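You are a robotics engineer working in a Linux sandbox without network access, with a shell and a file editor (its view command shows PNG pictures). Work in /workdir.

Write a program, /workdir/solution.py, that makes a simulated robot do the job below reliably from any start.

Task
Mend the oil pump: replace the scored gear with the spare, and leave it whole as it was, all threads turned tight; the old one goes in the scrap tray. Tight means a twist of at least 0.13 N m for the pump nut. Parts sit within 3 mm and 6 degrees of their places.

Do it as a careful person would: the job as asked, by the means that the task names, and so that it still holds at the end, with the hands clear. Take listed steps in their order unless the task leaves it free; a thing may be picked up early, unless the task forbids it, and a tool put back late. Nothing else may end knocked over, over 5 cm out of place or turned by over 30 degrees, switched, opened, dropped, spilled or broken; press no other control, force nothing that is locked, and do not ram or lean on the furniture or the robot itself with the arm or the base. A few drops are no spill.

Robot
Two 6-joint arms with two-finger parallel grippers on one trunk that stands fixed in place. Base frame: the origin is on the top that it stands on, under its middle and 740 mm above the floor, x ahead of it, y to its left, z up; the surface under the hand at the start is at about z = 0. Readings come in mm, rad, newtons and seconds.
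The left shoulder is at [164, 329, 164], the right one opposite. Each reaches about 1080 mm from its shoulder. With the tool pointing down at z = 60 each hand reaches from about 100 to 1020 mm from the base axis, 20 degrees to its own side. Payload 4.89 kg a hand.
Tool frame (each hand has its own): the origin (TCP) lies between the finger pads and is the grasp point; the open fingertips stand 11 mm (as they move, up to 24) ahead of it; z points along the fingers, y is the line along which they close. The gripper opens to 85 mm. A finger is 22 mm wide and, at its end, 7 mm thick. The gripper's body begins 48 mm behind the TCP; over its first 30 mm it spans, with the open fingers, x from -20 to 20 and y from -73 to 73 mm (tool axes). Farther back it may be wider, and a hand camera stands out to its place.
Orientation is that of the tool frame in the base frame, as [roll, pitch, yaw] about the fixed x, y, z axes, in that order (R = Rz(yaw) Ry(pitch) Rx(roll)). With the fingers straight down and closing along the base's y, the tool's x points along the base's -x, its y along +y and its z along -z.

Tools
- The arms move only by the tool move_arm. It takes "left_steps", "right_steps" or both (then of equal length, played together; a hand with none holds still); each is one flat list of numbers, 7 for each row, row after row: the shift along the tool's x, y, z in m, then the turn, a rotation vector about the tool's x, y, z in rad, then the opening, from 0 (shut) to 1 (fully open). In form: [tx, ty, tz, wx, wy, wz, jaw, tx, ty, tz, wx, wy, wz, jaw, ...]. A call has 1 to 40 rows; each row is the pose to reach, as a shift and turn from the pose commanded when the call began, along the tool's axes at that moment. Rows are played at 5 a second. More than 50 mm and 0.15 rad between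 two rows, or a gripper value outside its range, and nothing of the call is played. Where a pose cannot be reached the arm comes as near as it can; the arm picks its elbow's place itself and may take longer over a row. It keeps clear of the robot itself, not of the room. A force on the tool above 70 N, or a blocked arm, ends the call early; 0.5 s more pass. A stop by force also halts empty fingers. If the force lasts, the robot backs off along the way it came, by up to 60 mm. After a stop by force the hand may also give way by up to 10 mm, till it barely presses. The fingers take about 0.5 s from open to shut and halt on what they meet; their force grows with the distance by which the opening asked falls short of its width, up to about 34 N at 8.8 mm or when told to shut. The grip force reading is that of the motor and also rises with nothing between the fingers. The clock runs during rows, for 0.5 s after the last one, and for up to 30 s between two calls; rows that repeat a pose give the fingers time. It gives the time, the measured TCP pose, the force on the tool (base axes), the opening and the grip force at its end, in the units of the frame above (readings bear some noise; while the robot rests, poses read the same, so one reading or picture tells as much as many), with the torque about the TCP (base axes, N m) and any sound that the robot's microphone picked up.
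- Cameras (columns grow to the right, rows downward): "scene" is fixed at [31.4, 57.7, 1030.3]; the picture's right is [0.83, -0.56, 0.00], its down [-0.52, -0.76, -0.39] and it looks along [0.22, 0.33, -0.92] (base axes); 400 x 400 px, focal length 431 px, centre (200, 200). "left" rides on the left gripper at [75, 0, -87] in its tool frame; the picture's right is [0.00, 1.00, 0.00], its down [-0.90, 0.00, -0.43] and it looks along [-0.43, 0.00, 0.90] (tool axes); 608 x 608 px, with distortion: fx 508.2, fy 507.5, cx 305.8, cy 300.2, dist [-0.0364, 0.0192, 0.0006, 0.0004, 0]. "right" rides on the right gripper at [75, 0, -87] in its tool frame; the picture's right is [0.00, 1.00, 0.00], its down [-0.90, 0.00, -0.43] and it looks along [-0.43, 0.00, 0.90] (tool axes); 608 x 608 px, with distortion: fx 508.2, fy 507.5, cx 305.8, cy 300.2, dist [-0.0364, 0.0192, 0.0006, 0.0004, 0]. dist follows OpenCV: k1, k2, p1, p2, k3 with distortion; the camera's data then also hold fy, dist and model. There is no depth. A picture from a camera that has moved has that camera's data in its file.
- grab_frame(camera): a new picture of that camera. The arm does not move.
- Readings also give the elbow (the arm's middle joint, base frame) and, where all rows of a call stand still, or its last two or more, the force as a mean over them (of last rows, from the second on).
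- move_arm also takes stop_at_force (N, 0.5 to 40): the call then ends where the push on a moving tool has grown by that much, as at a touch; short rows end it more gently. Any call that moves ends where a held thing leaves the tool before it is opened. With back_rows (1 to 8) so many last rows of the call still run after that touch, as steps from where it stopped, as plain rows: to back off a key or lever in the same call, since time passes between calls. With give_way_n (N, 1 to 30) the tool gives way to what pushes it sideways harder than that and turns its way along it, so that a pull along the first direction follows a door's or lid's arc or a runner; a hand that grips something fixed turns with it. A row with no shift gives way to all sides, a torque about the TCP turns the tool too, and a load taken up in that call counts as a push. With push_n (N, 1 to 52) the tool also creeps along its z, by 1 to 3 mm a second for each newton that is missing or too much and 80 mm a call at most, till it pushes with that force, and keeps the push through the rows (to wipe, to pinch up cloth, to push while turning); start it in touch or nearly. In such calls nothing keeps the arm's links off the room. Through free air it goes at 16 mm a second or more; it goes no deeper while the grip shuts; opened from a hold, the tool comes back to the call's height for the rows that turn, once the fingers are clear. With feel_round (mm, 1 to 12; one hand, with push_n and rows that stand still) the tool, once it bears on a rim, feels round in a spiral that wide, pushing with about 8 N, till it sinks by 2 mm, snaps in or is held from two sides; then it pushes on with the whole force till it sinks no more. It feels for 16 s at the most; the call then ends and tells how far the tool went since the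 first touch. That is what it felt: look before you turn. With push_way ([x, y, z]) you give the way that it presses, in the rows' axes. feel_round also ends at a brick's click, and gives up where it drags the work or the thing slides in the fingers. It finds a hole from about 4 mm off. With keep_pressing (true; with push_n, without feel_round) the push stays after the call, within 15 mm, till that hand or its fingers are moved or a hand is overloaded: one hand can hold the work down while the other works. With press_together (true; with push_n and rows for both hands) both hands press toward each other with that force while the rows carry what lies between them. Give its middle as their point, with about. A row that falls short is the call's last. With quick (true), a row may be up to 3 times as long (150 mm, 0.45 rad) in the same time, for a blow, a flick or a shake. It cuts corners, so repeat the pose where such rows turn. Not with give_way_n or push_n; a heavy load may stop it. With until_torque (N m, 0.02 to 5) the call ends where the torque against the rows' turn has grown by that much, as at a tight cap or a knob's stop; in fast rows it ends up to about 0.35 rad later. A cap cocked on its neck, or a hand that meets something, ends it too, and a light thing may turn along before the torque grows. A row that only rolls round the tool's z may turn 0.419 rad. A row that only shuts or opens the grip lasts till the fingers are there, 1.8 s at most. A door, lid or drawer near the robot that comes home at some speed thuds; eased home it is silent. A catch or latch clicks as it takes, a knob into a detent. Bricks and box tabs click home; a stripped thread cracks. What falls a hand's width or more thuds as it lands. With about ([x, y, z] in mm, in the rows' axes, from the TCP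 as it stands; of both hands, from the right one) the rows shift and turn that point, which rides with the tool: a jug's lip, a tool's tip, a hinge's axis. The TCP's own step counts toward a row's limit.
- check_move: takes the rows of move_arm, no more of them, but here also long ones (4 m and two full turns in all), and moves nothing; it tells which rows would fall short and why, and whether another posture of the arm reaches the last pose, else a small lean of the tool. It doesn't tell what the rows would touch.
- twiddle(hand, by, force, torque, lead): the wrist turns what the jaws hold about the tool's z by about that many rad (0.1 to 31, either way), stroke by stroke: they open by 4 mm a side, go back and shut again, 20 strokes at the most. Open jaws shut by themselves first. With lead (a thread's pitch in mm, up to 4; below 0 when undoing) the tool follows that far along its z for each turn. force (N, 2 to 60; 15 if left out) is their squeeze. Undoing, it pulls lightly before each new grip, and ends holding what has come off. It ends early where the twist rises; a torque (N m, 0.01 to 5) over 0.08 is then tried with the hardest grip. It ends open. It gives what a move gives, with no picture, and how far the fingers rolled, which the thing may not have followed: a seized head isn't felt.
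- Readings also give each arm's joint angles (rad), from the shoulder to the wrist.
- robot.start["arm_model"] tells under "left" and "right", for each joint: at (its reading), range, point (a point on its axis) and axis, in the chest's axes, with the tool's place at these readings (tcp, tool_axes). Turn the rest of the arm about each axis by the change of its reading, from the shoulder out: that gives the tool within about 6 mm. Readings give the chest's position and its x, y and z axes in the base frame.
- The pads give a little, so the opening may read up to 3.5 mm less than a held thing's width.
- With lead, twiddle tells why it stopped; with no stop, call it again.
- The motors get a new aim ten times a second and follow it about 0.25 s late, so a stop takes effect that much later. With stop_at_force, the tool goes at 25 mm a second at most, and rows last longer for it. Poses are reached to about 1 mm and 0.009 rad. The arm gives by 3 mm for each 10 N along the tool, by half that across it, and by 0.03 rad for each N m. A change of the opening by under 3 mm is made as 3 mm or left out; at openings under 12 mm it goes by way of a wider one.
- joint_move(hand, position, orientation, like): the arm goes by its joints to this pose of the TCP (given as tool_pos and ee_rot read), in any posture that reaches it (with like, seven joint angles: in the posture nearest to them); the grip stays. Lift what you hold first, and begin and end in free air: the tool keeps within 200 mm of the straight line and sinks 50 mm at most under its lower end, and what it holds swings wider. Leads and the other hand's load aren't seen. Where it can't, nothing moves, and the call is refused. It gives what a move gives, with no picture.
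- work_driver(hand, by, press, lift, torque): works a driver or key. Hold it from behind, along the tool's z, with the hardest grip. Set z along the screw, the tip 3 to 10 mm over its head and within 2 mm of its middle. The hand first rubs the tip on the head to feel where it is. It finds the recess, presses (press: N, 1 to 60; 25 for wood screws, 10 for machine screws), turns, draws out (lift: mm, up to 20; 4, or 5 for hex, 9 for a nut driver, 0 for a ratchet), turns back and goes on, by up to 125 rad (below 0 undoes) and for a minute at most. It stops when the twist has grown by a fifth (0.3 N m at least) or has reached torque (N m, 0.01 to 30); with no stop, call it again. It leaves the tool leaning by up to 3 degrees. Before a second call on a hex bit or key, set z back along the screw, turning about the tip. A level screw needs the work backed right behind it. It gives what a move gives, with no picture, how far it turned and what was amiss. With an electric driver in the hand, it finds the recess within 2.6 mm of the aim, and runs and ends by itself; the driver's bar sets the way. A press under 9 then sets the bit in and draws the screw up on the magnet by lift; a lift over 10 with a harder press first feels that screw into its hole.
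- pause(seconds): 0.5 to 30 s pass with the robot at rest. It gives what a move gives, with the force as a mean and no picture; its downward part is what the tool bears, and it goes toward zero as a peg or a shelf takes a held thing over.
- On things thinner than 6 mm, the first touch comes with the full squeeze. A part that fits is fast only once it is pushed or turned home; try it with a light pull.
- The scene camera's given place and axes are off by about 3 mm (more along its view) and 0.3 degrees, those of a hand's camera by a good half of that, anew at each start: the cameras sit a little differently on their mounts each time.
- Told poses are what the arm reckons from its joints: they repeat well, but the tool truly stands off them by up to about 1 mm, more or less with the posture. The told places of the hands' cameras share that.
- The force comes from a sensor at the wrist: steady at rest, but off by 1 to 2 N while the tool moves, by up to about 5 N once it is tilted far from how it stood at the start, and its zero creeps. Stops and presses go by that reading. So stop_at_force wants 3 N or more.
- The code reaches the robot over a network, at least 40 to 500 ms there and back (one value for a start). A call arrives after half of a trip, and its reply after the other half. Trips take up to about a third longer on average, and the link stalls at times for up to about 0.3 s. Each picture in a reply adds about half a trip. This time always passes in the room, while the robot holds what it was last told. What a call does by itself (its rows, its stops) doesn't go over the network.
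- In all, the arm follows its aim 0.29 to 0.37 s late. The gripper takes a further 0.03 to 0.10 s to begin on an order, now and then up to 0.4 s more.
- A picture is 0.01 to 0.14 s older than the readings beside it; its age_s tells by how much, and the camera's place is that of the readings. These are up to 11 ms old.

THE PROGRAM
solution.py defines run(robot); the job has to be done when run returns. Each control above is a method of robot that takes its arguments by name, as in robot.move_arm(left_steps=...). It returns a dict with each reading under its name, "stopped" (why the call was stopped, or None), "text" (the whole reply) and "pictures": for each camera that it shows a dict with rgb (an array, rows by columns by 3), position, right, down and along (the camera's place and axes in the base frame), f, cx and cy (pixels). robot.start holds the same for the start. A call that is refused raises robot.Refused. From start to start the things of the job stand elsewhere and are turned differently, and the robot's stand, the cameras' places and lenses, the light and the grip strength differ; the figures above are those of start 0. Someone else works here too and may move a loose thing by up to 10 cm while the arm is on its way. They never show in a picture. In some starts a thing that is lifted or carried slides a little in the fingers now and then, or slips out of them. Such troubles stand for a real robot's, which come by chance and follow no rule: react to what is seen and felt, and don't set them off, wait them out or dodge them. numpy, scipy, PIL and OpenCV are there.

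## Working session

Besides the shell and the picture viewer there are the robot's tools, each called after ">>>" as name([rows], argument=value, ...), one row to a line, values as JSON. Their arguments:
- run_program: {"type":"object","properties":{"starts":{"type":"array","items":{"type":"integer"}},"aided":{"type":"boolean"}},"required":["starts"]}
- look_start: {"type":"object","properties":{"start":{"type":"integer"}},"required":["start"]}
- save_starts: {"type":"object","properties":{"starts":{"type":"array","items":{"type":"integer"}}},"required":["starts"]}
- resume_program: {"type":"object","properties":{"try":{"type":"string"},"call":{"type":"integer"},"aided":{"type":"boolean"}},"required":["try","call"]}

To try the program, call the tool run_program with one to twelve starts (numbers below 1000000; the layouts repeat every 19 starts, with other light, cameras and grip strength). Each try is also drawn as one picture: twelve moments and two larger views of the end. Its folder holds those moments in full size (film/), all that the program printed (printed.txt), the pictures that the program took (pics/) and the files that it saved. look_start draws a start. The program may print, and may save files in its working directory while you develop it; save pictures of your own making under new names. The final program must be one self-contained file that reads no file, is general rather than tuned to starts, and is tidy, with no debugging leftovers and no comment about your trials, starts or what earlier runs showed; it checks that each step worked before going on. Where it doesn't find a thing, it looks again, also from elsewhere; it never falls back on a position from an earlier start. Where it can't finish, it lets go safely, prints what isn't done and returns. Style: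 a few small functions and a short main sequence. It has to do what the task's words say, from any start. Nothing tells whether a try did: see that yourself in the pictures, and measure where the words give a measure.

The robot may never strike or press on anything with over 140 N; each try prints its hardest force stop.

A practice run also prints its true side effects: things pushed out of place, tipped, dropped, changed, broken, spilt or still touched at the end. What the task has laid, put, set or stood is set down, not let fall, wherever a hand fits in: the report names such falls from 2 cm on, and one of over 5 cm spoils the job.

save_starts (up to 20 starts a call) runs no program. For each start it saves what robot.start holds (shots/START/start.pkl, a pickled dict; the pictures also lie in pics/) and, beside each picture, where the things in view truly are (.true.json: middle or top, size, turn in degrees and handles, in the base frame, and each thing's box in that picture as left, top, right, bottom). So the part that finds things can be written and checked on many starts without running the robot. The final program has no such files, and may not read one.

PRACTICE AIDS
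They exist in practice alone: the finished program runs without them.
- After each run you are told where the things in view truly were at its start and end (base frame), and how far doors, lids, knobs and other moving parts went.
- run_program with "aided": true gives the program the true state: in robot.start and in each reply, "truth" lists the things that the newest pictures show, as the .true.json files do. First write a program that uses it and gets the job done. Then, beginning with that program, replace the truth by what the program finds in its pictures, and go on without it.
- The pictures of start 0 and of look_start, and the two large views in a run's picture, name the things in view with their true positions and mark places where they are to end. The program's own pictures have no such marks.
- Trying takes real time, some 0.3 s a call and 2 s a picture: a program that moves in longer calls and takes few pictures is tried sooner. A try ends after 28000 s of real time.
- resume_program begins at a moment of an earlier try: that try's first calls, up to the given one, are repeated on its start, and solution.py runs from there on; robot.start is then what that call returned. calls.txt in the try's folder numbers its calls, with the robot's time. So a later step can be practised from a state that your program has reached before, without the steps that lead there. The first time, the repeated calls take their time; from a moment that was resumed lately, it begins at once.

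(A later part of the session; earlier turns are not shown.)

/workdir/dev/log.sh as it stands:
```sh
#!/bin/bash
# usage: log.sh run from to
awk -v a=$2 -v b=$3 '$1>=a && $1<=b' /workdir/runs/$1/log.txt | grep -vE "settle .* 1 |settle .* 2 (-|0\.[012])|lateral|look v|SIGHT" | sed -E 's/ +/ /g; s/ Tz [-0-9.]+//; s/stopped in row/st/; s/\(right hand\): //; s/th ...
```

```bash
cd /workdir && cat src/f_work.py
```

```text
# ---------------------------------------------------------------- looking and handling

SURVEY = [np.array([x, y, z, yaw, 0.445, 0]) for x, y, z, yaw in (
    (290, 160, 420, 0), (320, 10, 360, 0), (330, 300, 350, -1.3),
    (220, 260, 340, -0.6), (400, 200, 350, -0.9), (300, -140, 360, 0))]
YAWS = np.arange(-1.57, 3.7, 0.52)
LEANS = np.linspace(-1.1, 1.1, 45)
SURE, CLEAR = 0.56, 0.86
# How far a pose may be off along and about the base's axes.
LEVEL, RESTING = (2, 2, 0, 0, 0, 0.05), (3, 3, 0.5, 0.003, 0.003, 0.05)
LOOSE, FREE = (3, 3, 3, 0.03, 0.03, 0.05), (3, 3, 3, 0.1, 0.1, 0.1)
BACK = 55


def pinches(part):
    """Tool poses in which the fingers can pinch a part as it lies, with its width there and a cost."""
    for (middle, line, width), side in product(PINCHES[part.shape], (1, -1)):
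        x, y, z = side * part.pose[:3, :3] @ line
        if abs(z) > 0.6:
            continue
        level = shift(*apply(part.pose, middle)) @ turn(z=np.arctan2(-x, y)) @ turn(x=np.arcsin(z))
        for lean, overlap in product(LEANS[7::3], (4, 10)):
            tool = level @ turn(y=lean) @ DOWN @ shift(z=overlap - fingertip(width))
            cloud = apply(inv(tool) @ part.pose, part.shape.points)
            between = cloud[(np.abs(cloud[:, 0]) < 12) & (cloud[:, 2] < fingertip(width) + 1)]
            if cloud[:, 2].min() > -42 and np.abs(between[:, 1]).max() < width / 2 + 2.5:
                yield tool, width, 0.5 * abs(lean) + 2 * abs(z) + 2 / overlap + 0.01 * abs(middle[0])


def landing(shape, grip, width):
    """The best way to put down a part that is held so: its cost and the tool's pose over the origin."""
    ups = np.c_[np.sin(LEANS), np.zeros(len(LEANS)), -np.cos(LEANS)]
    tilts = np.arccos((ups @ grip[:3, 2]).clip(-1, 1))
    depth, reach = (-(points @ ups.T).min(0) for points in (apply(grip, shape.points), hand_points(width)))
    unsteady = np.abs(tilts[:, None] - FALLEN[shape]).min(1)
    costs = 3 * tilts + 0.5 * np.abs(LEANS) + np.maximum(reach - depth, 0) * (0.3 if shape is NUT else 3)
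    costs += (tilts > RIGHTS_ITSELF[shape]) * (5 + 15 * unsteady)
    k = costs.argmin()
    tool = turn(y=LEANS[k]) @ DOWN
    return costs[k], shift(*-middle_of(shape, tool @ grip)[:2], max(depth[k], reach[k] + 2)) @ tool


class Worker:
    """The right hand at the bench: finds parts, picks them up and puts them down."""

    def __init__(self, robot):
        self.hand, self.bench = Hand(robot, "right"), Bench()
        self.chosen, self.shunned = [], []  # tool poses of this step, and those of its failed tries

    def choose(self, part, options, back=BACK):
        """Of options (tool pose, width, cost), the cheapest that the arm reaches clear of all but the part."""
        hand, ranked = self.hand, []
        solid, dangers = self.bench.heights(part), self.bench.dangers(part)
        shapes = {width: np.unique(np.vstack([hand_points(width), hand_points(min(width + GAP, OPEN))]), axis=0)
                  for width in {option[1] for option in options}}
        for k, (tool, width, cost) in enumerate(options):
            points, yaw = arm_points(tool, shapes[width]), stance_of(tool, 1.0)[3]
            cells = self.bench.cells(points)
            if (points[:, 2] > solid[cells]).all():
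                intrusion = np.maximum(dangers[cells] + 3 - points[:, 2], 0)
                cost += 15 * intrusion.mean() + 0.08 * intrusion.max() + stretch(tool) / 40
                cost += 1.5 * sum(norm((tool - other) * (40, 40, 40, 1)) < 20 for other in self.shunned)
                ranked.append((cost + 0.2 * abs(yaw - hand.aim[3]) + 0.3 * abs(yaw - 0.8), k))
        for _, k in sorted(ranked)[:40]:
            stance = stance_of(options[k][0], 1.0)
            if hand.reaches(*self.route(backed(stance, back)), stance):
                self.chosen.append(options[k][0])
                return k, stance
        raise OutOfReach(f"the hand has no room at the {part.name}")

    def route(self, stance):
        """A way for hand and load over everything, from above where they are to this stance or above it."""
        hand = self.hand
        points, dangers = hand_points(max(hand.jaw, hand.width)), self.bench.dangers(hand.held)
        if hand.held:
            points = np.vstack([points, apply(hand.grip, hand.held.shape.points)])
        way = np.array([hand.aim, *rows_along([hand.aim, stance], 5, 0.07)])
        passed = (arm_points(pose_of(passing), points) for passing in way)
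        needs = way[:, 2] + [(dangers[self.bench.cells(arm)] - arm[:, 2]).max() + 9 for arm in passed]
        way[:, 2] = np.maximum(way[:, 2], ndimage.maximum_filter1d(needs, 11))
        return way[arch(way[:, 2])]

    def come_over(self, stance):
        hand, way = self.hand, self.route(stance)
        if not hand.held:
            hand.go(*way, way[-1])
        elif hand.go(way[0], step=5, stop_at_force=20):
            raise Failed(f"the {hand.held.name} is stuck")
        else:
            hand.go(*way[1:], way[-1], step=15)

    def look_from(self, stance):
        """A picture from this stance, or from as near it as the arm gets."""
        with suppress(OutOfReach):
            self.come_over(stance)
            if self.hand.aim[2] > stance[2] + 1:
                self.hand.go(stance, stance)
        return self.hand.look()

    def survey(self, stances):
        self.hand.set_jaw(OPEN)
        views = [self.look_from(stance) for stance in stances if self.hand.reaches(stance)]
        self.bench.note_bare(views)
        return views

    def settle(self, part, views, pose, give, reaches=(6, 4, 2.5, 2)):
        """Fit a part to the pictures from this pose on; gives a score, near 1 for a true pose, and the pose."""
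        bench, others = self.bench, self.bench.things(part)
        pose = fit(views, [(part.shape, pose)], give, others, reaches=reaches)[0] @ pose
        score = min(view.agreement(part.shape, pose, part.tint, others) for view in views) / CLARITY[part.shape]
        return score * bench.likelihood(part, pose) * (not bench.is_twin(part, pose, views[0])), pose

    def hypotheses(self, part, views, guess):
        """Scored poses near the guess: as guessed, at rest on a known level, then at rest on something unknown."""
        middle = middle_of(part.shape, guess)
        level = self.bench.heights(part)[self.bench.cells(middle)]
        levels = [(z, RESTING) for z in {0, level}] + [(z, LOOSE) for z in level + np.array([14, -12, 26]) if z > 0]
        families = [(part.spins(shift(*-middle[:2]) @ guess), LOOSE)] + [
            (part.rests(z, [slope]), give) for z, give in levels for slope in (0, *FALLEN[part.shape])]

        def near(pose, slack):
            return norm(middle_of(part.shape, pose)[:2] - middle[:2]) < 45 + slack

        for rests, give in families:
            for _, pose in search(views[0], part.shape, part.tint, rests, near, 2):
                swings = (0, PI) if 0.6 < tilt(pose) < 2.6 else (0,)
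                poses = [self.settle(part, views[:1], part.moved(pose, turn(z=swing)), LEVEL, (5, 3))[1] for swing in swings]
                yield max((self.settle(part, views, pose, give) for pose in poses), key=score_of)

    def recognise(self, part, views, guess):
        """The part's pose near the guess in two pictures, or None."""
        hits = [(0, guess)]
        for hit in self.hypotheses(part, views, guess):
            hits.append(hit)
            if hit[0] > CLEAR:
                break
        hits.sort(key=score_of, reverse=True)
        jolts = np.random.default_rng(0).normal(0, (2, 2, 3, 0.15, 0.15, 0.15), (3, 12, 6))
        for k, hit in enumerate(hits[:3] if 0.25 < hits[0][0] < 0.75 else []):
            for jolt in jolts[k]:
                hit = max(hit, self.settle(part, views, part.moved(hit[1], nudge(jolt)), FREE), key=score_of)
            hits.append(hit)
        score, pose = max(hits, key=score_of)
        if score < SURE:
            return None
        if part.shape is GEAR and tilt(pose) > 0.6 and self.is_upended(part, views, pose):
            return self.settle(part, views, pose @ shift(z=28) @ turn(x=PI) @ shift(z=-28), FREE)[1]
        return pose

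    def is_upended(self, gear, views, pose):
        """Whether a gear lies the other way round than this pose has it; its teeth sit nearer its foot."""
        others, slides = self.bench.things(gear), []
        for piece, other in ((SHAFT, TEETH), (TEETH, SHAFT)):
            motion = fit(views, [(piece, pose)], (0.3, 0.3, 2, 0, 0, 0), [(other, pose), *others], axes=pose)[0]
            slides.append((inv(pose) @ motion @ pose)[2, 3])
        return slides[1] - slides[0] > 0.7

    def inspect(self, part, guess):
        """Look at a place from close by, from two sides, and note the part's pose if it is there."""
        middle = middle_of(part.shape, guess)
        over = shift(z=max(60 + 1.2 * part.shape.radius, 120 - middle[2])) @ DOWN
        self.hand.jaw = OPEN
        stance = self.choose(part, [(shift(*middle) @ turn(z=yaw) @ turn(y=lean) @ over, OPEN, 4 * abs(lean))
                                    for yaw in YAWS for lean in (0, 0.4, -0.3)], back=0)[1]
        aside = np.r_[25 * pose_of(stance)[:3, 1], 0, 0, 0]
        pose = self.recognise(part, [self.look_from(stance + side * aside) for side in (-1, 1)], guess)
        if pose is None:
            return False
        if tilt(pose) < 0.05:
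            pose = shift(z=-pose[2, 3] * (pose[2, 3] < 2.5)) @ upright(pose)
        part.pose = pose
        return True

    def candidates(self, part, views, fallen):
        """Where the survey's pictures suggest that the part lies, the likeliest first."""
        bench, hits = self.bench, []
        top = bench.heights(part)[bench.cells(place_of(bench.seat(42, 0)))]
        for z in (0, top) if fallen and part is not bench.tray else (0,):
            rests = part.rests(z, [0]) + (part.rests(z, FALLEN[part.shape])[::2] if fallen else [])
            allowed = bench.hiding_places(part, z)
            hits += [hit for view in views for hit in search(view, part.shape, part.tint, rests, allowed)
                     if not bench.is_twin(part, hit[1], view)]
        distinct = []
        for score, pose in sorted(hits, key=score_of, reverse=True):
            middle = middle_of(part.shape, pose)
            if score > 0.2 and bench.likelihood(part, shift(z=12) @ pose) and all(
                    norm(middle - middle_of(part.shape, other)) > 25 for other in distinct):
                distinct.append(pose)
        return distinct[:3]

    def find(self, part):
        """Bring the part's pose up to date: look where it last was, then all over the bench."""
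        last = part.pose
        if last is not None and self.inspect(part, last):
            return
        part.pose = None
        for stances, fallen in [(SURVEY[:3], False)] * (last is None) + [(SURVEY[:3], True), (SURVEY[3:], True)]:
            for guess in self.candidates(part, self.survey(stances), fallen):
                with suppress(OutOfReach):
                    if self.inspect(part, guess):
                        return
        raise Failed(f"the {part.name} is nowhere to be seen")

    def pick(self, part, options=None):
        """Take hold of a part that was just found, after a last look; by default from above, as it stands."""
        hand = self.hand
        options = options or [(part.pose @ grasp, part.width, 0) for grasp in part.grasps()]
        k, stance = self.choose(part, options)
        hand.jaw = options[k][1] + GAP
        view = self.look_from(backed(stance, BACK))
        score, pose = self.settle(part, [view], part.pose, (1.5, 1.5, 0, 0, 0, 0.03))
        if score < 0.6 * SURE:
            raise Failed(f"the {part.name} is no longer where it was")
        stance, part.pose = stance_of(pose @ inv(part.pose) @ pose_of(stance), stance[3]), pose
        hand.go(backed(stance, 45))
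        if hand.go(backed(stance, 12), stance, step=4, stop_at_force=7):
            raise Failed(f"the fingers met something on their way to the {part.name}")
        self.take_hold(part, options[k][1])

    def take_hold(self, part, width):
        hand = self.hand
        hand.set_jaw(SHUT)
        if abs(hand.width - width) > 4.5:
            raise Failed(f"the fingers missed the {part.name}")
        hand.held, hand.grip = part, inv(hand.pose) @ part.pose
        hand.grip = shift(y=-middle_of(part.shape, hand.grip)[1]) @ hand.grip

    def sight_grip(self, guess):
        """The pose in the fingers that the held part shows in a new picture."""
        hand, part = self.hand, self.hand.held
        view, best = hand.look(), (0.2, guess)
        for slide, swing in product((0, 3, 6, 9), (0, -0.12, 0.12)):
            pose = hand.pose @ shift(z=slide + 15) @ turn(y=swing) @ shift(z=-15) @ guess
            pose = fit([view], [(part.shape, pose)], (1.5, 0.4, 2, 0.005, 0.03, 0.03), axes=hand.pose,
                       reaches=(7, 5, 3, 2))[0] @ pose
            best = max(best, (view.agreement(part.shape, pose, part.tint), inv(hand.pose) @ pose), key=score_of)
            if best[0] > 0.55:
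                break
        return best[1]

    def check_grip(self):
        """Allow for a slide of the held part in the fingers since it was last sighted."""
        hand = self.hand
        sighted = self.sight_grip(hand.sighted)
        before, now = (apply(grip, hand.held.shape.points) for grip in (hand.sighted, sighted))
        if norm(np.cross(now - before, SIGHT), axis=1).mean() > 0.5:
            hand.grip, hand.sighted = sighted @ inv(hand.sighted) @ hand.grip, sighted

    def put(self, goals, exact=False):
        """Lower the held part toward one of the goals, till it touches; tells how far short of it it ended."""
        hand, part = self.hand, self.hand.held
        costs = [norm((goal - hand.pose)[:2, 3]) / 100 + 10 * tilt(goal) for goal in goals]
        k, stance = self.choose(part, [(goal @ inv(hand.grip), hand.width, cost) for goal, cost in zip(goals, costs)])
        self.come_over(stance + 8 * Z)
        if exact:
            self.check_grip()
            stance = stance_of(goals[k] @ inv(hand.grip), stance[3])
            hand.go(raised(stance, hand.aim[2]))
        try:
            if not hand.go(stance + 5 * Z, step=2 if exact else 5, stop_at_force=7):
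                hand.go(stance - 6 * Z, step=1, stop_at_force=4)
        finally:
            part.pose = hand.pose @ hand.grip
        return part.pose[2, 3] - goals[k][2, 3]

    def release(self):
        self.hand.let_go()
        self.hand.go(self.hand.aim + 50 * Z)

    def set_down(self):
        """Put the held part on a free spot of the bench, as near upright as the grip allows."""
        hand, bench, part = self.hand, self.bench, self.hand.held
        rest = landing(part.shape, hand.grip, hand.width)[1] @ hand.grip
        turns = np.array([0, PI]) - heading(rest) if part is bench.plate else YAWS
        if self.put([spot @ turn(z=angle) @ rest for spot in bench.free_spots(part) for angle in turns]) > 10:
            bench.bare &= norm(bench.places - part.middle()[:2], axis=2) > 20
            raise Failed(f"something lies where the {part.name} was to go")
        if part is bench.plate and 0.1 < tilt(rest) < PI / 2:
            # With its low end on the bench, the plate swings level between the fingers.
            hand.go(np.r_[hand.aim[:2], part.grasp_z, hand.aim[3], 0, 0], step=3, swing=0.05, stop_at_force=25)
            part.pose = shift(*hand.aim[:2]) @ turn(z=heading(part.pose))
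        self.release()

    def rearrange(self, part):
        """Pinch a fallen or hemmed-in part wherever it can be had, and set it down in the open."""
        self.pick(part, [(tool, width, cost + landing(part.shape, inv(tool) @ part.pose, width)[0])
                         for tool, width, cost in pinches(part)])
        self.set_down()
        self.find(part)
```

```bash
cd /workdir && cat src/g_steps.py dev/hook.py; cat /tmp/o2.txt
```

```text
# ---------------------------------------------------------------- the steps of the job

TIGHT = 0.22
STROKE, ROLL = 5 * FLAT, 0.39
TRIES = 8


def closed_pump(pose):
    return [(BODY, pose), (PLATE, pose @ shift(z=PLATE_Z))]


def spot_pump(bench, views):
    """The pose of the closed pump in the survey's pictures."""
    roominess, best = bench.roominess(330), (0.33, None)
    for view in views:
        for _, plate in search(view, PLATE, GREY, bench.plate.rests(PLATE_Z, [0]),
                               lambda pose, slack: slack or roominess[bench.cells(place_of(pose))] > 0.4, 2):
            pose = plate @ shift(z=-PLATE_Z)
            pose = fit(views, closed_pump(pose), (3, 3, 0, 0, 0, 0.05))[0] @ pose
            score = np.mean([other.agreement(*thing, GREY, closed_pump(pose)[:1])
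                             for other in views for thing in closed_pump(pose)])
            best = max(best, (score, pose), key=score_of)
    return best[1]


def locate_pump(worker):
    """Find the pump, and from all round it learn how the camera sits on the hand."""
    hand, bench = worker.hand, worker.bench
    for stances in (SURVEY[:3], SURVEY[3:]):
        views = worker.survey(stances)
        pose = spot_pump(bench, views)
        if pose is not None:
            break
    else:
        raise Failed("the pump is nowhere to be seen")
    bench.body.pose = pose
    close = [worker.look_from(np.r_[pose[:2, 3], 160, yaw, 0, 0]) for yaw in (-PI / 2, 0, PI / 2, PI)]
    motion, mount = fit(views + close, closed_pump(pose), (3, 3, 0, 0, 0, 0.03), loose_mount=True,
                        reaches=(12, 8, 6, 4, 3, 2, 2))
    bench.body.pose, hand.mount = motion @ pose, hand.mount @ mount
    bench.plate.pose = bench.seat(0, PLATE_Z)
    if min(view.agreement(PLATE, bench.plate.pose, GREY) for view in close) < 0.33:
        raise Failed("the pump does not look as it should")
    bench.ports.pose = bench.seat(0, 25) @ turn(x=PI / 2) @ shift(z=-48)
    for nut, x in zip(bench.nuts, (-STUD_X, STUD_X)):
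        nut.pose = bench.seat(x, NUT_Z)


def is_at(part, goal, across, along):
    """Whether the part stands upright at the goal, within so many mm across and along its axis."""
    offset = place_of(inv(goal) @ part.pose)
    return norm(offset[:2]) < across and abs(offset[2]) < along and tilt(part.pose) < 0.1


def roll_nut(hand, way, **stops):
    """One stroke with the held nut, along its thread: up for way 1, down for way -1."""
    roll = hand.mid_yaw + way * 2.75 - hand.aim[3]
    return hand.go(hand.aim + roll * (YAW + Z * PITCH / (2 * PI)), swing=ROLL, **stops)


def regrip_nut(worker, way):
    hand, nut = worker.hand, worker.hand.held
    nut.pose = hand.pose @ hand.grip
    hand.let_go(11)
    hand.go(hand.aim - way * STROKE * YAW, swing=ROLL)
    worker.take_hold(nut, nut.width)


def is_on_thread(hand):
    """Pull lightly at the held nut."""
    rest, height, push = hand.aim, hand.stance[2], hand.push
    hand.go(rest + 3 * Z, rest + 3 * Z)
    caught = hand.stance[2] - height < 1.5 or push - hand.push > 4
    if caught:
        hand.go(rest)
    return caught


def unscrew(worker, nut):
    nut.pose = upright(nut.pose)
    worker.pick(nut)
    for _ in range(14):
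        if not is_on_thread(worker.hand):
            return
        roll_nut(worker.hand, 1)
        if not is_on_thread(worker.hand):
            return
        regrip_nut(worker, 1)
    raise Failed(f"the {nut.name} does not come off")


def take(worker, part):
    """Get a part that was just found into the hand, upright and free to be lifted."""
    if part.shape is NUT and any(is_at(part, worker.bench.seat(x, NUT_Z), 4, 14) for x in (-STUD_X, STUD_X)):
        return unscrew(worker, part)
    for _ in range(4):
        if tilt(part.pose) < 0.01:
            with suppress(OutOfReach):
                return worker.pick(part)
        worker.rearrange(part)
    raise Failed(f"the {part.name} does not stand up")


def set_aside(worker, part):
    """Take a part off the pump and stand it on the bench."""
    worker.survey(SURVEY[:1])
    worker.find(part)
    if part.pose[2, 3] > 1 or tilt(part.pose) > 0.01:
        take(worker, part)
        if part.pose[2, 3] > 1:
            return worker.set_down()
        worker.release()


def tell_gears(worker):
    """See which of the two gears in the open pump is the scored one, by its rust."""
    bench = worker.bench
    worker.hand.jaw = OPEN
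    view = worker.look_from(np.r_[place_of(bench.seat(0, 150)), wrap(heading(bench.body.pose) - 0.8, PI) + 0.8, 0, 0])
    seats = [bench.seat(x, GEAR_Z) for x in (-SHAFT_X, SHAFT_X)]
    shaft_end = np.c_[polygon(3.5, 16, 0, 0, 0), np.full(16, GEAR.height)]
    pixels = [view.project(apply(seat, shaft_end)).round().astype(int) for seat in seats]
    rust = [view.tinted(RUST)[spots[:, 1], spots[:, 0]].mean() for spots in pixels]
    if np.ptp(rust) < 0.4:
        raise Failed("neither gear looks scored")
    bench.drive.pose, bench.scored.pose = (seats[k] for k in np.argsort(rust))


def is_in_tray(bench):
    inside = apply(inv(bench.tray.pose), bench.scored.middle())
    return np.abs(inside[:2]).max() < 48 and inside[2] < 40


def places_in(tray):
    """Poses of a gear on the tray's floor: upright, or leaning toward the arm for a far reach."""
    x, y = tray.pose[:2, 3] - BASES["right"]
    floor = shift(*tray.pose[:2, 3], 3.6) @ turn(z=np.arctan2(y, x))
    return [floor @ shift(out) @ turn(y=lean) @ turn(z=yaw) for out, lean in ((-15, 0), (10, -0.5)) for yaw in YAWS]


def scrap(worker):
    """Take the scored gear out and stand it in the tray."""
    bench = worker.bench
    worker.find(bench.tray)
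    worker.find(bench.scored)
    if not is_in_tray(bench):
        take(worker, bench.scored)
        worker.put(places_in(bench.tray))
        worker.release()
        worker.find(bench.tray)
        worker.find(bench.scored)
    if not is_in_tray(bench):
        raise Failed("the scored gear is not in the tray")


def meshing_pose(worker):
    """The pose in the empty pocket in which a gear meshes with the drive gear, with a little play."""
    bench, drive = worker.bench, worker.bench.drive
    side = np.sign(apply(inv(bench.body.pose), place_of(drive.pose))[0])
    worker.hand.jaw = OPEN
    view = worker.look_from(np.r_[place_of(drive.pose)[:2], 150, wrap(heading(bench.body.pose) - 0.8, PI) + 0.8, 0, 0])
    score, pose = max((worker.settle(drive, [view], spin, (0.5, 0.5, 0.3, 0, 0, 0.05), (4, 3, 2))
                       for spin in drive.spins(drive.pose)), key=score_of)
    if score < 0.25:
        raise Failed("the drive gear's teeth cannot be made out")
    drive.pose = pose
    return bench.seat(-side * (SHAFT_X + 0.5), GEAR_Z) @ turn(z=TOOTH / 2 - heading(inv(bench.body.pose) @ pose))


def insert(worker, part, seat, turns):
    """Bring a part that was just found into its seat, trying a little differently where it catches."""
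    take(worker, part)
    worker.hand.sighted = worker.sight_grip(worker.hand.grip)
    for x, y, angle in [(0, 0, 0), (0.9, 0, 0.08), (-0.9, 0, -0.08), (0, 0.9, 0.16), (0, -0.9, -0.16)]:
        goal = seat @ shift(x, y) @ turn(z=angle * (part.shape is GEAR))
        if worker.put([goal @ turn(z=other) for other in turns], exact=True) < 2.5:
            worker.release()
            return worker.find(part)
    raise Failed(f"the {part.name} does not go into its seat")


def refit(worker, part, seat, turns):
    """See to it that a part sits in its seat."""
    worker.find(part)
    if not is_at(part, seat, 2, 2):
        insert(worker, part, seat, turns)
    if not is_at(part, seat, 2, 2):
        raise Failed(f"the {part.name} is not in its seat")


def fit_spare(worker):
    refit(worker, worker.bench.spare, meshing_pose(worker), np.arange(10) * TOOTH)


def fit_plate(worker):
    refit(worker, worker.bench.plate, worker.bench.seat(0, PLATE_Z), [0, PI])


def run_down(worker, nut):
    """Turn a nut down its stud, and then tight; tells whether the torque was reached."""
    hand = worker.hand
    nut.pose = upright(nut.pose)
    worker.pick(nut)
    for _ in range(12):
        if roll_nut(hand, -1, until_torque=0.12) or (hand.pose @ hand.grip)[2, 3] < NUT_Z + 1.8:
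            break
        regrip_nut(worker, -1)
    nut.pose = hand.pose @ hand.grip
    for _ in range(3):
        hand.twiddle(by=12, lead=PITCH, force=30, torque=TIGHT)
        if hand.stopped:
            break
    tight = "torque asked for" in hand.stopped
    hand.go(hand.aim + 50 * Z)
    return tight


def fasten(worker, nut, x):
    """Put a nut on its stud and turn it tight."""
    seat = worker.bench.seat(x, NUT_Z)
    worker.find(nut)
    if not is_at(nut, seat, 2.5, 12):
        insert(worker, nut, seat @ shift(z=THREAD_Z - NUT_Z), YAWS)
    if not is_at(nut, seat, 2.5, 12):
        raise Failed(f"the {nut.name} is not on its stud")
    tight = run_down(worker, nut)
    worker.find(nut)
    if not (tight and is_at(nut, seat, 2.5, 2)):
        raise Failed(f"the {nut.name} is not tight")


def recover(worker):
    """After a mishap: set down what is still held, or let it go where it rests, and lift the hand clear."""
    hand = worker.hand
    if hand.held:
        with suppress(Failed):
            worker.set_down()
    with suppress(Failed):
        if hand.held:
            hand.go(np.r_[hand.aim[:2], 20, hand.aim[3:]], step=3, stop_at_force=5)
    with suppress(Failed):
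        if hand.jaw == SHUT:
            hand.let_go()
        hand.go(raised(hand.aim, 170))


def attempt(worker, step, *arguments):
    """Do a step, starting it again from a fresh look whenever it fails."""
    worker.chosen = []
    for _ in range(TRIES):
        worker.shunned = list(worker.chosen)
        try:
            step(worker, *arguments)
            return True
        except (Failed, worker.hand.robot.Refused) as trouble:
            print("Trouble:", trouble)
            recover(worker)
    return False


def run(robot):
    with suppress(Failed):
        park(Hand(robot, "left"))
    worker = Worker(robot)
    first, second = worker.bench.nuts
    steps = [("find the pump", locate_pump),
             ("take off the first nut", set_aside, first),
             ("take off the second nut", set_aside, second),
             ("take off the end plate", set_aside, worker.bench.plate),
             ("tell which gear is scored", tell_gears),
             ("put the scored gear in the scrap tray", scrap),
             ("fit the spare gear", fit_spare),
             ("put the end plate back", fit_plate),
             ("tighten the first nut", fasten, first, -STUD_X),
             ("tighten the second nut", fasten, second, STUD_X)]
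    while steps and attempt(worker, *steps[0][1:]):
        steps.pop(0)
    with suppress(Failed):
        worker.hand.go(raised(worker.hand.aim, 320))
    print("Not done: " + "; ".join(step[0] for step in steps) if steps else "The pump is mended.")


# ======== development hook (not part of the final program)
import pickle, time as _time, traceback, os
_log=open('log.txt','w'); _S={'clock':0,'n':0,'truth':[],'calls':0}
def L(*a): print('%6.1f #%d'%(_S['clock'],_S['calls']),*a,file=_log,flush=True)
def P(p): return 'None' if p is None else '(%.1f %.1f %.1f|%.1f %.1f)'%(*p[:3,3],np.degrees(heading(p)),np.degrees(tilt(p)))
def F(v,n=1): return '('+' '.join(f'{x:.{n}f}' for x in v)+')'
def TR(part,pose):
    if pose is None: return ''
    m=middle_of(part.shape,pose); ts=[t for t in _S['truth'] or [] if 'centre' in t]
    if not ts: return ''
    t=min(ts,key=lambda t:norm(np.array(t['centre'])-m)+(0 if part.name.split()[-1][:4] in t['name'] or part.name[:5] in t['name'] else 30))
    return 'T %s %s yaw %s tilt %s d=%s'%(t['name'],F(t['centre'],0),t.get('yaw'),t.get('tilt'),F(m-t['centre']))
class _Robot:
    def __init__(s,r): s.r=r; s.start=r.start; s.Refused=r.Refused
    def __getattr__(s,name):
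        def f(**kw):
            r=getattr(s.r,name)(**kw); _S['calls']+=1
            _S['clock']=r.get('clock',_S['clock'])
            if name=='grab_frame': _S['truth']=r.get('truth'); _S['pic']=r['pictures'][kw['camera']]
            elif name=='check_move':
                if 'short' in r['text']: L('      check',r['text'][:170])
            else:
                extra=[l[:200] for l in r['text'].split('\n') if not l.startswith(('clock','left_','right_','chest','right joints allow','left joints allow','stopped'))]
                o={k:v for k,v in kw.items() if 'steps' not in k}
                L('      ',name[:4],len(kw.get('right_steps',[]))//7,o or '',F(r['right_tool_pos']),'y%.2f'%(r['right_joint angles'][0]-r['right_joint angles'][6]),'w',r['right_gripper_width'],'F',F(r['right_force']),'Tz',r['right_wrist_torque'][2],(r['stopped'] or '')[:110],*extra)
            return r
        return f
def _wrap(owner,name,after):
    f=getattr(owner,name) if owner else globals()[name]
    def g(*a,**k):
        t=_time.process_time(); r=f(*a,**k); after(r,_time.process_time()-t,*a); return r
    g.__name__=name
    setattr(owner,name,g) if owner else globals().__setitem__(name,g)
_go=Hand.go
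def _go2(h,*way,**k):
    r=_go(h,*way,**k)
    if k.get('step')==2: L('    lateral error',F((h.stance-way[-1])[:2]))
    return r
Hand.go=_go2
def _look(v,dt,h):
    _S['n']+=1; n='v%03d'%_S['n']; p=dict(_S['pic']); cv2.imwrite(n+'.png',p.pop('rgb')[...,::-1]); v.n=n
    pickle.dump(dict(pic=p,tool=h.pose,width=h.width,mount=h.mount,white=h.white,truth=_S['truth'],grip=h.grip,held=h.held and h.held.name,poses={q.name:q.pose for q in _S['w'].bench.parts}),open(n+'.pkl','wb')); L('    look',n)
_wrap(Hand,'look',_look)
_wrap(Worker,'__init__',lambda r,dt,w,_:_S.__setitem__('w',w))
_wrap(Worker,'settle',lambda r,dt,w,part,views,*a:L('    settle',part.name,len(views),'%.2f'%r[0],P(r[1])))
_wrap(Worker,'inspect',lambda r,dt,w,part,g:L('  INSPECT',part.name,r,P(part.pose),TR(part,part.pose),'cpu %.1f'%dt))
_wrap(Worker,'candidates',lambda r,dt,w,part,*a:L('  CAND',part.name,*map(P,r),'cpu %.1f'%dt))
_wrap(Worker,'pick',lambda r,dt,w,part,*a:L('  PICK',part.name,P(part.pose),TR(part,part.pose),'w',w.hand.width))
_wrap(Worker,'put',lambda r,dt,w,*a:L('  PUT',P(w.hand.held.pose),'short %.1f'%r))
_wrap(Worker,'choose',lambda r,dt,w,part,o,*a:L('    choose',len(o),F(r[1],2),'w',o[r[0]][1],'cost %.1f'%o[r[0]][2],'cpu %.1f'%dt))
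_wrap(Worker,'sight_grip',lambda r,dt,w,g:L('  SIGHT',F(middle_of(w.hand.held.shape,r)-middle_of(w.hand.held.shape,g)),F(np.degrees(Rotation.from_matrix((r@inv(g))[:3,:3]).as_rotvec()))))
_cg=Worker.check_grip
def _check(w):
    h=w.hand; old=h.grip; r=_cg(w); d=h.grip@inv(old); part=h.held
    L('  GRIP',part.name,'moved',F(middle_of(part.shape,h.grip)-middle_of(part.shape,old)),F(np.degrees(Rotation.from_matrix(d[:3,:3]).as_rotvec())),TR(part,h.pose@h.grip)); return r
Worker.check_grip=_check
_wrap(None,'locate_pump',lambda r,dt,w:L('PUMP',P(w.bench.body.pose),F(w.hand.mount[:3,3])))
_at=attempt
def attempt(w,step,*a):
    L('STEP',step.__name__,*[getattr(x,'name',x) for x in a]); return _at(w,step,*a)
_print=print
def print(*a,**k):
    if 'file' not in k: L('PRINT',*a); a=('%.0f'%_S['clock'],*a)
    _print(*a,**k)
_run=run
def run(robot):
    try: _run(_Robot(robot))
    except Exception: print(traceback.format_exc()[-900:])
020_start10 611.4 up 1.06 down 1.04 slides 0.33 -0.20 diff -0.53
020_start11 482.8 up 1.05 down 0.99 slides 0.35 -0.36 diff -0.70
020_start12 490.2 up 0.93 down 0.92 slides 0.28 -0.17 diff -0.45
020_start13 517.2 up 0.99 down 0.94 slides 0.46 -0.30 diff -0.76
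020_start14 449.3 up 0.93 down 0.87 slides 0.42 -0.26 diff -0.68
020_start15 465.5 up 0.88 down 0.87 slides 0.38 -0.35 diff -0.73
020_start16 440.8 up 0.96 down 0.94 slides 0.47 -0.17 diff -0.64
020_start17 466.4 up 0.90 down 0.89 slides 0.45 -0.24 diff -0.69
020_start18 421.3 up 1.04 down 0.98 slides 0.46 -0.19 diff -0.65
020_start4 643.4 up 1.03 down 1.00 slides 0.35 -0.27 diff -0.62
020_start5 445.8 up 0.85 down 0.85 slides 0.34 -0.30 diff -0.64
020_start9 453.4 up 0.97 down 0.92 slides 0.32 -0.14 diff -0.46
```

```bash
cd /workdir && cat dev/t16.py; cat dev/key.sh; cat dev/vis.py | head -60; ls runs | tail -30; grep -l "INSPECT spare gear True" runs/*/log.txt | wc -l; grep -H "INSPECT s.* gear True" runs/*/log.txt | awk -F'|' '{split($2,a," "); if (a[2]+0>20) print}' | cut -c1-200
```

```text
import sys; __name__='lib'
exec(open('dev/t12.py').read())
for d,looks,name,ok,p,t in cases(sys.argv[1]):
    v=[float(x) for x in re.findall(r'-?[\d.]+',p)]
    if name=='spare gear' and ok=='True' and v[4]==0 and v[2]<5:
        vs=[load(d+n) for n in looks]; b=bench_of(vs[0]); w=W(b); g=b.spare; pose=shift(*v[:3])@turn(z=np.radians(v[3]))
        flip=pose@shift(z=29)@turn(x=PI)@shift(z=-29)
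        s0,p0=w.settle(g,vs,pose,RESTING); s1,p1=w.settle(g,vs,flip,RESTING)
        sl=[]
        for piece,other in ((SHAFT,TEETH),(TEETH,SHAFT)):
            m=fit(vs,[(piece,p0)],(0,0,2,0,0,0),[(other,p0),*b.things(g)],axes=p0)[0]; sl.append((inv(p0)@m@p0)[2,3])
        print(d.split('/')[-2],t,'up %.2f down %.2f'%(s0,s1),'slides %.2f %.2f diff %.2f'%(*sl,sl[1]-sl[0]),flush=True)
#!/bin/bash
# usage: key.sh run [from] [to]
awk -v a=${2:-0} -v b=${3:-1e9} '$1>=a && $1<=b' /workdir/runs/$1/log.txt | grep -E "STEP|INSPECT|CAND|PICK|PUT|PRINT|GRIP.*moved \((-?0\.[1-9]|-?[1-9])|heard|limit" | sed -E 's/ +/ /g; s/ Tz [-0-9.]+//; s/ cpu [0-9.]+//; s/stopped in row/st/; s/\(right hand\): //; s/; the commanded pose is now the measured one//' | cut -c1-165
import pickle,sys,time,glob
for f_ in sorted(glob.glob('/workdir/src/[a-z]_*.py')): exec(open(f_).read())
def load(f):
    d=pickle.load(open(f+'.pkl','rb')); p=d['pic']; p['rgb']=cv2.imread(f+'.png')[...,::-1].copy()
    v=View(p,d['tool'],d['width'],d['mount'],d['white']); v.d=d; return v
def bench_of(v):
    b=Bench()
    for q in b.parts: q.pose=v.d['poses'].get(q.name)
    return b
def overlay(view,things,box=None,sc=3,others=(),pad=12):
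    im=np.clip(view.image*1.2,0,255).astype(np.uint8); im[view.open==0,2]=110
    pts=np.vstack([view.edges(sh,po,[*things,*others])[1] for sh,po in things]) if things else np.zeros((0,2))
    if box is None: lo=np.maximum(pts.min(0)-pad,0).astype(int); hi=np.minimum(pts.max(0)+pad,607).astype(int)
    else: lo,hi=np.array(box[:2]),np.array(box[2:])
    im=cv2.resize(im[lo[1]:hi[1],lo[0]:hi[0]],None,fx=sc,fy=sc,interpolation=cv2.INTER_CUBIC)
    for u in (pts-lo+0.5)*sc-0.5: cv2.circle(im,(int(round(u[0])),int(round(u[1]))),1,(255,0,0),-1)
    return im
def sheet(ims,f='/tmp/m.png',cols=2):
    w=max(i.shape[1] for i in ims);h=max(i.shape[0] for i in ims); W=np.zeros((h*((len(ims)+cols-1)//cols),w*cols,3),np.uint8)
    for k,i in enumerate(ims): W[k//cols*h:k//cols*h+i.shape[0],k%cols*w:k%cols*w+i.shape[1]]=i
    cv2.imwrite(f,W[...,::-1])
def P(p): return '(%.1f %.1f %.1f|%.1f %.1f)'%(*p[:3,3],np.degrees(heading(p)),np.degrees(np.arccos(np.clip(p[2,2],-1,1))))
018_start5
018_start6
018_start7
018_start8
018_start9
019_start0
020_start10
020_start11
020_start12
020_start13
020_start14
020_start15
020_start16
020_start17
020_start18
020_start4
020_start5
020_start9
021_start19
021_start20
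021_start21
021_start22
021_start23
021_start24
021_start25
021_start26
021_start27
021_start28
021_start29
021_start30
39
runs/016_start0/log.txt: 540.1 #323   INSPECT spare gear True (332.7 132.5 21.3|0.1 90.5) T drive gear (300 121 52) yaw -90.0 tilt 0 d=(32.8 -17.8 -31.0) cpu 2.5
runs/016_start1/log.txt: 484.1 #311   INSPECT spare gear True (207.2 86.6 17.0|-1.8 89.6) T spare (210 58 19) yaw 1.0 tilt 90 d=(-2.2 -0.7 -1.8) cpu 0.8
runs/016_start1/log.txt: 494.2 #320   INSPECT spare gear True (208.4 86.1 19.4|-3.4 88.5) T spare (210 58 19) yaw 1.0 tilt 90 d=(-0.9 -1.2 1.2) cpu 0.8
runs/016_start1/log.txt: 503.5 #329   INSPECT spare gear True (208.3 86.1 20.0|-3.3 88.5) T spare (210 58 19) yaw 1.0 tilt 90 d=(-1.0 -1.3 1.8) cpu 0.8
runs/016_start1/log.txt: 512.8 #338   INSPECT spare gear True (208.6 86.3 19.2|-3.4 88.5) T spare (210 58 19) yaw 1.0 tilt 90 d=(-0.7 -1.0 1.0) cpu 0.8
runs/016_start1/log.txt: 522.2 #347   INSPECT spare gear True (208.4 86.3 19.0|-3.5 88.5) T spare (210 58 19) yaw 1.0 tilt 90 d=(-0.9 -1.0 0.8) cpu 0.9
runs/017_start2/log.txt: 527.8 #295   INSPECT spare gear True (154.4 258.2 19.3|-26.9 88.0) T spare (144 230 19) yaw 160.0 tilt 90 d=(0.1 0.8 1.3) cpu 0.7
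runs/018_start5/log.txt: 540.0 #293   INSPECT spare gear True (407.1 149.5 18.5|-150.7 87.3) T spare (391 172 19) yaw -144.0 tilt 90 d=(-1.6 0.5 0.9) cpu 0.8
runs/018_start5/log.txt: 559.9 #307   INSPECT spare gear True (407.3 149.7 17.3|-149.0 87.9) T spare (391 172 19) yaw -144.0 tilt 90 d=(-1.3 0.7 -0.6) cpu 0.8
runs/018_start5/log.txt: 579.7 #321   INSPECT spare gear True (407.1 149.1 18.4|-150.0 87.6) T spare (391 172 19) yaw -144.0 tilt 90 d=(-1.4 0.2 0.6) cpu 0.8
runs/018_start5/log.txt: 599.6 #335   INSPECT spare gear True (407.0 149.4 18.2|-149.5 87.8) T spare (391 172 19) yaw -144.0 tilt 90 d=(-1.5 0.5 0.3) cpu 0.8
runs/018_start5/log.txt: 619.4 #349   INSPECT spare gear True (407.0 149.2 18.9|-146.8 88.8) T spare (391 172 19) yaw -144.0 tilt 90 d=(-1.4 0.4 0.5) cpu 0.8
runs/018_start5/log.txt: 639.5 #363   INSPECT spare gear True (407.0 149.3 18.4|-148.1 88.3) T spare (391 172 19) yaw -144.0 tilt 90 d=(-1.4 0.4 0.2) cpu 0.8
runs/018_start5/log.txt: 659.3 #377   INSPECT spare gear True (407.3 149.8 17.8|-149.0 88.2) T spare (391 172 19) yaw -144.0 tilt 90 d=(-1.2 0.8 -0.3) cpu 0.8
runs/018_start5/log.txt: 679.0 #391   INSPECT spare gear True (407.3 149.5 17.5|-148.6 88.1) T spare (391 172 19) yaw -144.0 tilt 90 d=(-1.2 0.6 -0.6) cpu 0.7
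```

```bash
cd /workdir && dev/key.sh 021_start22 520 800 | cut -c1-210 | head -70
```

```text
 522.4 #262 CAND spare gear (364.5 207.2 -0.0|0.0 0.0) (304.7 145.7 0.0|6.0 0.0) (304.6 -16.9 -0.0|30.0 0.0)
 534.4 #267 INSPECT spare gear True (364.8 205.7 0.0|-0.4 0.0) T spare (365 206 29) yaw 144.0 tilt 0 d=(-0.2 -0.3 0.0)
 545.6 #273 PICK spare gear (364.9 205.5 0.0|-0.6 0.0) T spare (365 206 29) yaw 144.0 tilt 0 d=(-0.1 -0.5 0.0) w 13.7
 560.7 #280 PUT (350.2 38.5 79.8|36.1 0.2) short 50.0
 568.6 #286 PUT (349.7 37.8 79.7|40.7 0.1) short 49.9
 572.1 #290 GRIP spare gear moved (-0.5 0.1 -0.7) (-0.1 1.4 -0.2) T spare (350 53 100) yaw 177.0 tilt 9 d=(-0.5 -13.8 10.3)
 576.7 #292 PUT (350.1 39.4 80.0|31.7 0.1) short 50.2
 584.8 #298 PUT (351.1 39.0 80.2|45.3 0.1) short 50.4
 588.6 #302 GRIP spare gear moved (0.6 0.2 0.3) (-0.1 1.3 -0.3) T spare (350 50 100) yaw 172.0 tilt 10 d=(-1.6 -13.0 9.2)
 593.1 #304 PUT (349.3 37.7 79.2|27.1 0.3) short 49.4
 593.1 #304 PRINT Trouble: the spare gear does not go into its seat
 601.6 #308 PUT (282.3 -101.5 9.5|13.9 0.2) short 9.5
 616.1 #318 INSPECT spare gear True (286.4 -84.1 0.0|13.8 0.0) T spare (286 -84 29) yaw 158.0 tilt 0 d=(0.4 -0.1 0.0)
 627.8 #324 PICK spare gear (286.0 -84.4 -0.0|13.8 0.0) T spare (286 -84 29) yaw 158.0 tilt 0 d=(-0.0 -0.4 0.0) w 14.1
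 632.6 #328 PRINT Trouble: the spare gear slipped out of the fingers
 646.3 #337 INSPECT spare gear True (296.6 -70.2 0.0|0.3 0.0) T spare (297 -70 29) yaw 145.0 tilt 0 d=(-0.4 -0.2 0.0)
 676.5 #343 PICK spare gear (296.5 -70.4 0.0|0.3 0.0) T spare (297 -70 29) yaw 145.0 tilt 0 d=(-0.5 -0.4 0.0) w 14.1
 695.8 #351 PUT (349.8 38.6 30.2|72.4 0.3) short 0.4
 706.0 #358 INSPECT spare gear True (349.3 37.8 30.2|72.1 0.0) T spare (350 39 59) yaw -143.0 tilt 0 d=(-0.7 -1.2 0.2)
 706.0 #358 STEP fit_plate
 712.3 #363 INSPECT end plate True (162.6 52.4 0.0|-90.0 0.0) T pump end plate (162 53 11) yaw -90.0 tilt 0 d=(0.6 -0.6 -0.2)
 724.1 #369 PICK end plate (162.0 52.5 0.0|-90.1 0.0) T pump end plate (162 53 11) yaw -90.0 tilt 0 d=(0.0 -0.5 -0.2) w 56.1
 740.7 #377 PUT (349.7 55.0 70.8|-90.1 0.0) short -0.2
 749.5 #384 INSPECT end plate True (349.8 54.6 70.8|-90.1 0.0) T pump end plate (350 55 81) yaw -90.0 tilt 0 d=(-0.2 -0.4 0.7)
 749.5 #384 STEP fasten first nut -60.0
 756.0 #389 INSPECT first nut True (246.5 114.3 0.0|-91.9 0.0) T pump nut (246 114 8) yaw -92.0 tilt 0 d=(0.5 0.3 -0.5)
 768.1 #395 PICK first nut (246.8 113.6 0.0|-91.4 0.0) T pump nut (246 114 8) yaw -92.0 tilt 0 d=(0.8 -0.4 -0.5) w 17.2
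 781.5 #403 PUT (350.1 114.8 91.9|-61.0 0.2) short 0.1
 789.7 #410 INSPECT first nut True (349.9 114.7 91.7|-61.2 0.0) T pump nut (350 115 99) yaw -61.0 tilt 0 d=(-0.1 -0.3 0.2)
```

```bash
cd /workdir && dev/log.sh 021_start22 534 635 170 | grep -v "settle" | head -90
```

```text
 534.4 #266 move 4 (352.2 229.2 120.1) y0.51 w 84.8 F (1.0 0.0 -0.2) 
 534.4 #267 INSPECT spare gear True (364.8 205.7 0.0|-0.4 0.0) T spare (365 206 29) yaw 144.0 tilt 0 d=(-0.2 -0.3 0.0) cpu 0.7
 534.4 #268 choose 24 (364.75 205.70 68.00 0.78 -0.00 0.00) w 14 cost 0.0 cpu 0.1
 538.3 #269 move 4 (365.0 205.8 123.0) y0.78 w 31.3 F (0.6 -0.3 -0.5) 
 540.4 #271 move 1 (364.8 205.9 112.8) y0.78 w 31.3 F (0.7 -0.4 0.0) 
 543.9 #272 move 12 {'stop_at_force': 7} (364.4 205.5 67.9) y0.78 w 31.3 F (0.8 0.2 0.2) 
 545.6 #273 move 2 (364.5 205.5 68.1) y0.78 w 13.7 F (0.5 -0.3 0.5) 
 545.6 #273 PICK spare gear (364.9 205.5 0.0|-0.6 0.0) T spare (365 206 29) yaw 144.0 tilt 0 d=(-0.1 -0.5 0.0) w 13.7
 545.6 #275 choose 10 (349.83 37.98 97.90 1.42 -0.00 -0.00) w 13.7 cost 1.7 cpu 0.1
 549.1 #276 move 2 {'stop_at_force': 20} (364.4 205.6 76.3) y0.78 w 13.7 F (0.6 -0.1 -1.9) 
 554.3 #277 move 20 (349.4 38.2 165.6) y1.42 w 14.1 F (0.5 0.0 -2.2) 
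 554.3 #278 GRIP spare gear moved (0.0 0.0 0.0) (-0.0 0.0 -0.0) T spare (349 53 117) yaw -180.0 tilt 10 d=(0.6 -14.7 9.5)
 557.3 #279 move 1 (349.4 38.1 165.5) y1.42 w 14.1 F (1.0 0.4 -2.1) 
 560.7 #280 move 32 {'stop_at_force': 7} (350.3 38.1 147.9) y1.42 w 14.1 F (1.0 0.0 -1.8) st 13 touch
 560.7 #280 PUT (350.2 38.5 79.8|36.1 0.2) short 50.0
 560.7 #281 choose 10 (350.13 37.12 97.90 1.50 0.00 -0.00) w 14.1 cost 0.0 cpu 0.0
 562.5 #282 move 1 {'stop_at_force': 20} (350.4 38.1 148.3) y1.42 w 14.1 F (0.9 0.0 -1.8) 
 564.0 #283 move 2 (350.4 36.9 148.1) y1.51 w 14.1 F (0.3 -0.1 -2.0) 
 564.0 #284 GRIP spare gear moved (0.0 0.0 0.0) (-0.0 0.0 -0.0) T spare (349 51 100) yaw -174.0 tilt 9 d=(1.4 -13.8 9.0)
 567.0 #285 move 1 (349.8 37.6 148.3) y1.50 w 14.1 F (0.5 -0.1 -1.8) 
 568.6 #286 move 23 {'stop_at_force': 7} (349.8 37.5 147.8) y1.50 w 14.1 F (0.3 -0.2 -1.8) st 4 touch
 568.6 #286 PUT (349.7 37.8 79.7|40.7 0.1) short 49.9
 568.6 #287 choose 10 (349.52 38.84 97.90 1.34 0.00 -0.00) w 14.1 cost 0.0 cpu 0.0
 570.4 #288 move 1 {'stop_at_force': 20} (349.8 37.5 148.2) y1.50 w 14.1 F (0.6 -0.1 -1.9) 
 572.1 #289 move 3 (349.4 38.5 148.7) y1.35 w 14.1 F (0.5 0.2 -1.5) 
 572.1 #290 GRIP spare gear moved (-0.5 0.1 -0.7) (-0.1 1.4 -0.2) T spare (350 53 100) yaw 177.0 tilt 9 d=(-0.5 -13.8 10.3)
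 575.0 #291 move 1 (349.5 37.3 148.4) y1.34 w 14.1 F (0.7 -0.2 -1.9) 
 576.7 #292 move 24 {'stop_at_force': 7} (349.6 37.8 147.3) y1.34 w 14.1 F (1.1 -0.3 -1.6) st 4 touch
 576.7 #292 PUT (350.1 39.4 80.0|31.7 0.1) short 50.2
 576.7 #293 choose 10 (350.78 36.88 97.13 1.58 -0.02 -0.00) w 14.1 cost 0.0 cpu 0.1
 578.5 #294 move 1 {'stop_at_force': 20} (349.8 37.8 147.3) y1.34 w 14.1 F (1.1 -0.4 -1.1) 
 580.2 #295 move 3 (350.2 36.8 148.1) y1.58 w 14.1 F (0.6 -0.2 -1.8) 
 580.2 #296 GRIP spare gear moved (0.0 0.0 0.0) (0.0 0.0 0.0) T spare (347 51 100) yaw -170.0 tilt 10 d=(3.1 -12.5 9.8)
 583.2 #297 move 1 (351.2 37.2 147.5) y1.58 w 14.1 F (0.3 -0.2 -1.0) 
 584.8 #298 move 23 {'stop_at_force': 7} (351.2 37.3 147.5) y1.58 w 14.1 F (0.5 -0.1 -1.4) st 4 touch
 584.8 #298 PUT (351.1 39.0 80.2|45.3 0.1) short 50.4
 584.8 #299 choose 10 (348.55 36.38 97.13 1.26 -0.02 -0.00) w 14.1 cost 0.0 cpu 0.0
 586.6 #300 move 1 {'stop_at_force': 20} (351.3 37.3 147.4) y1.58 w 14.1 F (0.6 0.0 -0.6) 
 588.6 #301 move 4 (348.4 35.9 147.8) y1.26 w 14.1 F (0.5 0.0 -2.1) 
 588.6 #302 GRIP spare gear moved (0.6 0.2 0.3) (-0.1 1.3 -0.3) T spare (350 50 100) yaw 172.0 tilt 10 d=(-1.6 -13.0 9.2)
 591.4 #303 move 1 (348.6 35.8 147.9) y1.25 w 14.1 F (0.6 0.0 -1.7) 
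 593.1 #304 move 23 {'stop_at_force': 7} (348.5 35.9 146.8) y1.25 w 14.1 F (0.5 0.0 -1.8) st 4 touch
 593.1 #304 PUT (349.3 37.7 79.2|27.1 0.3) short 49.4
 593.1 #304 PRINT Trouble: the spare gear does not go into its seat
 593.1 #305 choose 132 (281.19 -103.93 67.60 1.02 -0.05 0.00) w 14.1 cost 1.6 cpu 0.1
 595.4 #306 move 3 {'stop_at_force': 20} (348.4 35.7 160.6) y1.25 w 14.1 F (0.6 -0.2 -1.9) 
 600.1 #307 move 18 (281.8 -103.5 77.1) y1.02 w 14.1 F (0.8 0.8 0.0) 
 601.6 #308 move 1 {'stop_at_force': 7} (281.7 -103.4 77.1) y1.02 w 14.1 F (0.6 0.0 -1.2) st 1 touch
 601.6 #308 PUT (282.3 -101.5 9.5|13.9 0.2) short 9.5
 603.3 #309 move 2 (281.9 -103.4 77.4) y1.02 w 31.3 F (0.7 0.2 0.3) 
 604.9 #310 move 2 (280.7 -103.9 127.4) y1.02 w 31.3 F (0.6 -0.1 -0.2) 
 606.4 #311 move 2 (281.1 -103.7 169.6) y1.02 w 31.3 F (0.5 -0.2 -0.4) 
 609.3 #312 move 7 (350.3 70.6 150.4) y1.56 w 85.3 F (0.7 -0.3 0.1) 
 609.3 #314 choose 33 (282.42 -101.55 121.92 1.03 -0.00 0.00) w 85.0 cost 0.0 cpu 0.1
 613.5 #315 move 7 (303.9 -114.8 121.2) y1.03 w 85.3 F (0.8 -0.2 0.0) 
 616.1 #317 move 4 (261.2 -88.8 122.0) y1.03 w 85.3 F (1.0 -0.2 -0.7) 
 616.1 #318 INSPECT spare gear True (286.4 -84.1 0.0|13.8 0.0) T spare (286 -84 29) yaw 158.0 tilt 0 d=(0.4 -0.1 0.0) cpu 1.1
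 616.1 #319 choose 24 (286.37 -84.09 68.00 0.76 -0.00 0.00) w 14 cost 0.0 cpu 0.1
 620.5 #320 move 4 (286.3 -84.1 123.0) y0.77 w 31.5 F (0.8 0.2 0.2) 
 622.5 #322 move 1 (286.1 -84.1 112.8) y0.77 w 31.5 F (0.5 0.0 0.1) 
 626.0 #323 move 12 {'stop_at_force': 7} (285.8 -84.4 68.1) y0.77 w 31.5 F (1.0 0.1 0.4) 
 627.8 #324 move 2 (285.7 -84.3 67.8) y0.77 w 14.1 F (0.6 -0.1 0.5) 
 627.8 #324 PICK spare gear (286.0 -84.4 -0.0|13.8 0.0) T spare (286 -84 29) yaw 158.0 tilt 0 d=(-0.0 -0.4 0.0) w 14.1
 627.8 #326 choose 10 (349.72 38.36 97.60 -1.36 0.01 0.00) w 14.1 cost 1.4 cpu 0.1
 630.5 #327 move 2 {'stop_at_force': 20} (285.6 -84.4 76.7) y0.77 w 14.1 F (0.8 -0.5 -1.7) 
 632.6 #328 move 21 (300.9 -56.0 134.1) y0.27 w 0.0 F (0.8 -0.1 0.1) st 6 the held thing left the tool
 632.6 #328 PRINT Trouble: the spare gear slipped out of the fingers
 634.3 #329 move 2 (300.9 -55.9 134.2) y0.27 w 16.8 F (0.8 -0.1 -0.1) 
```

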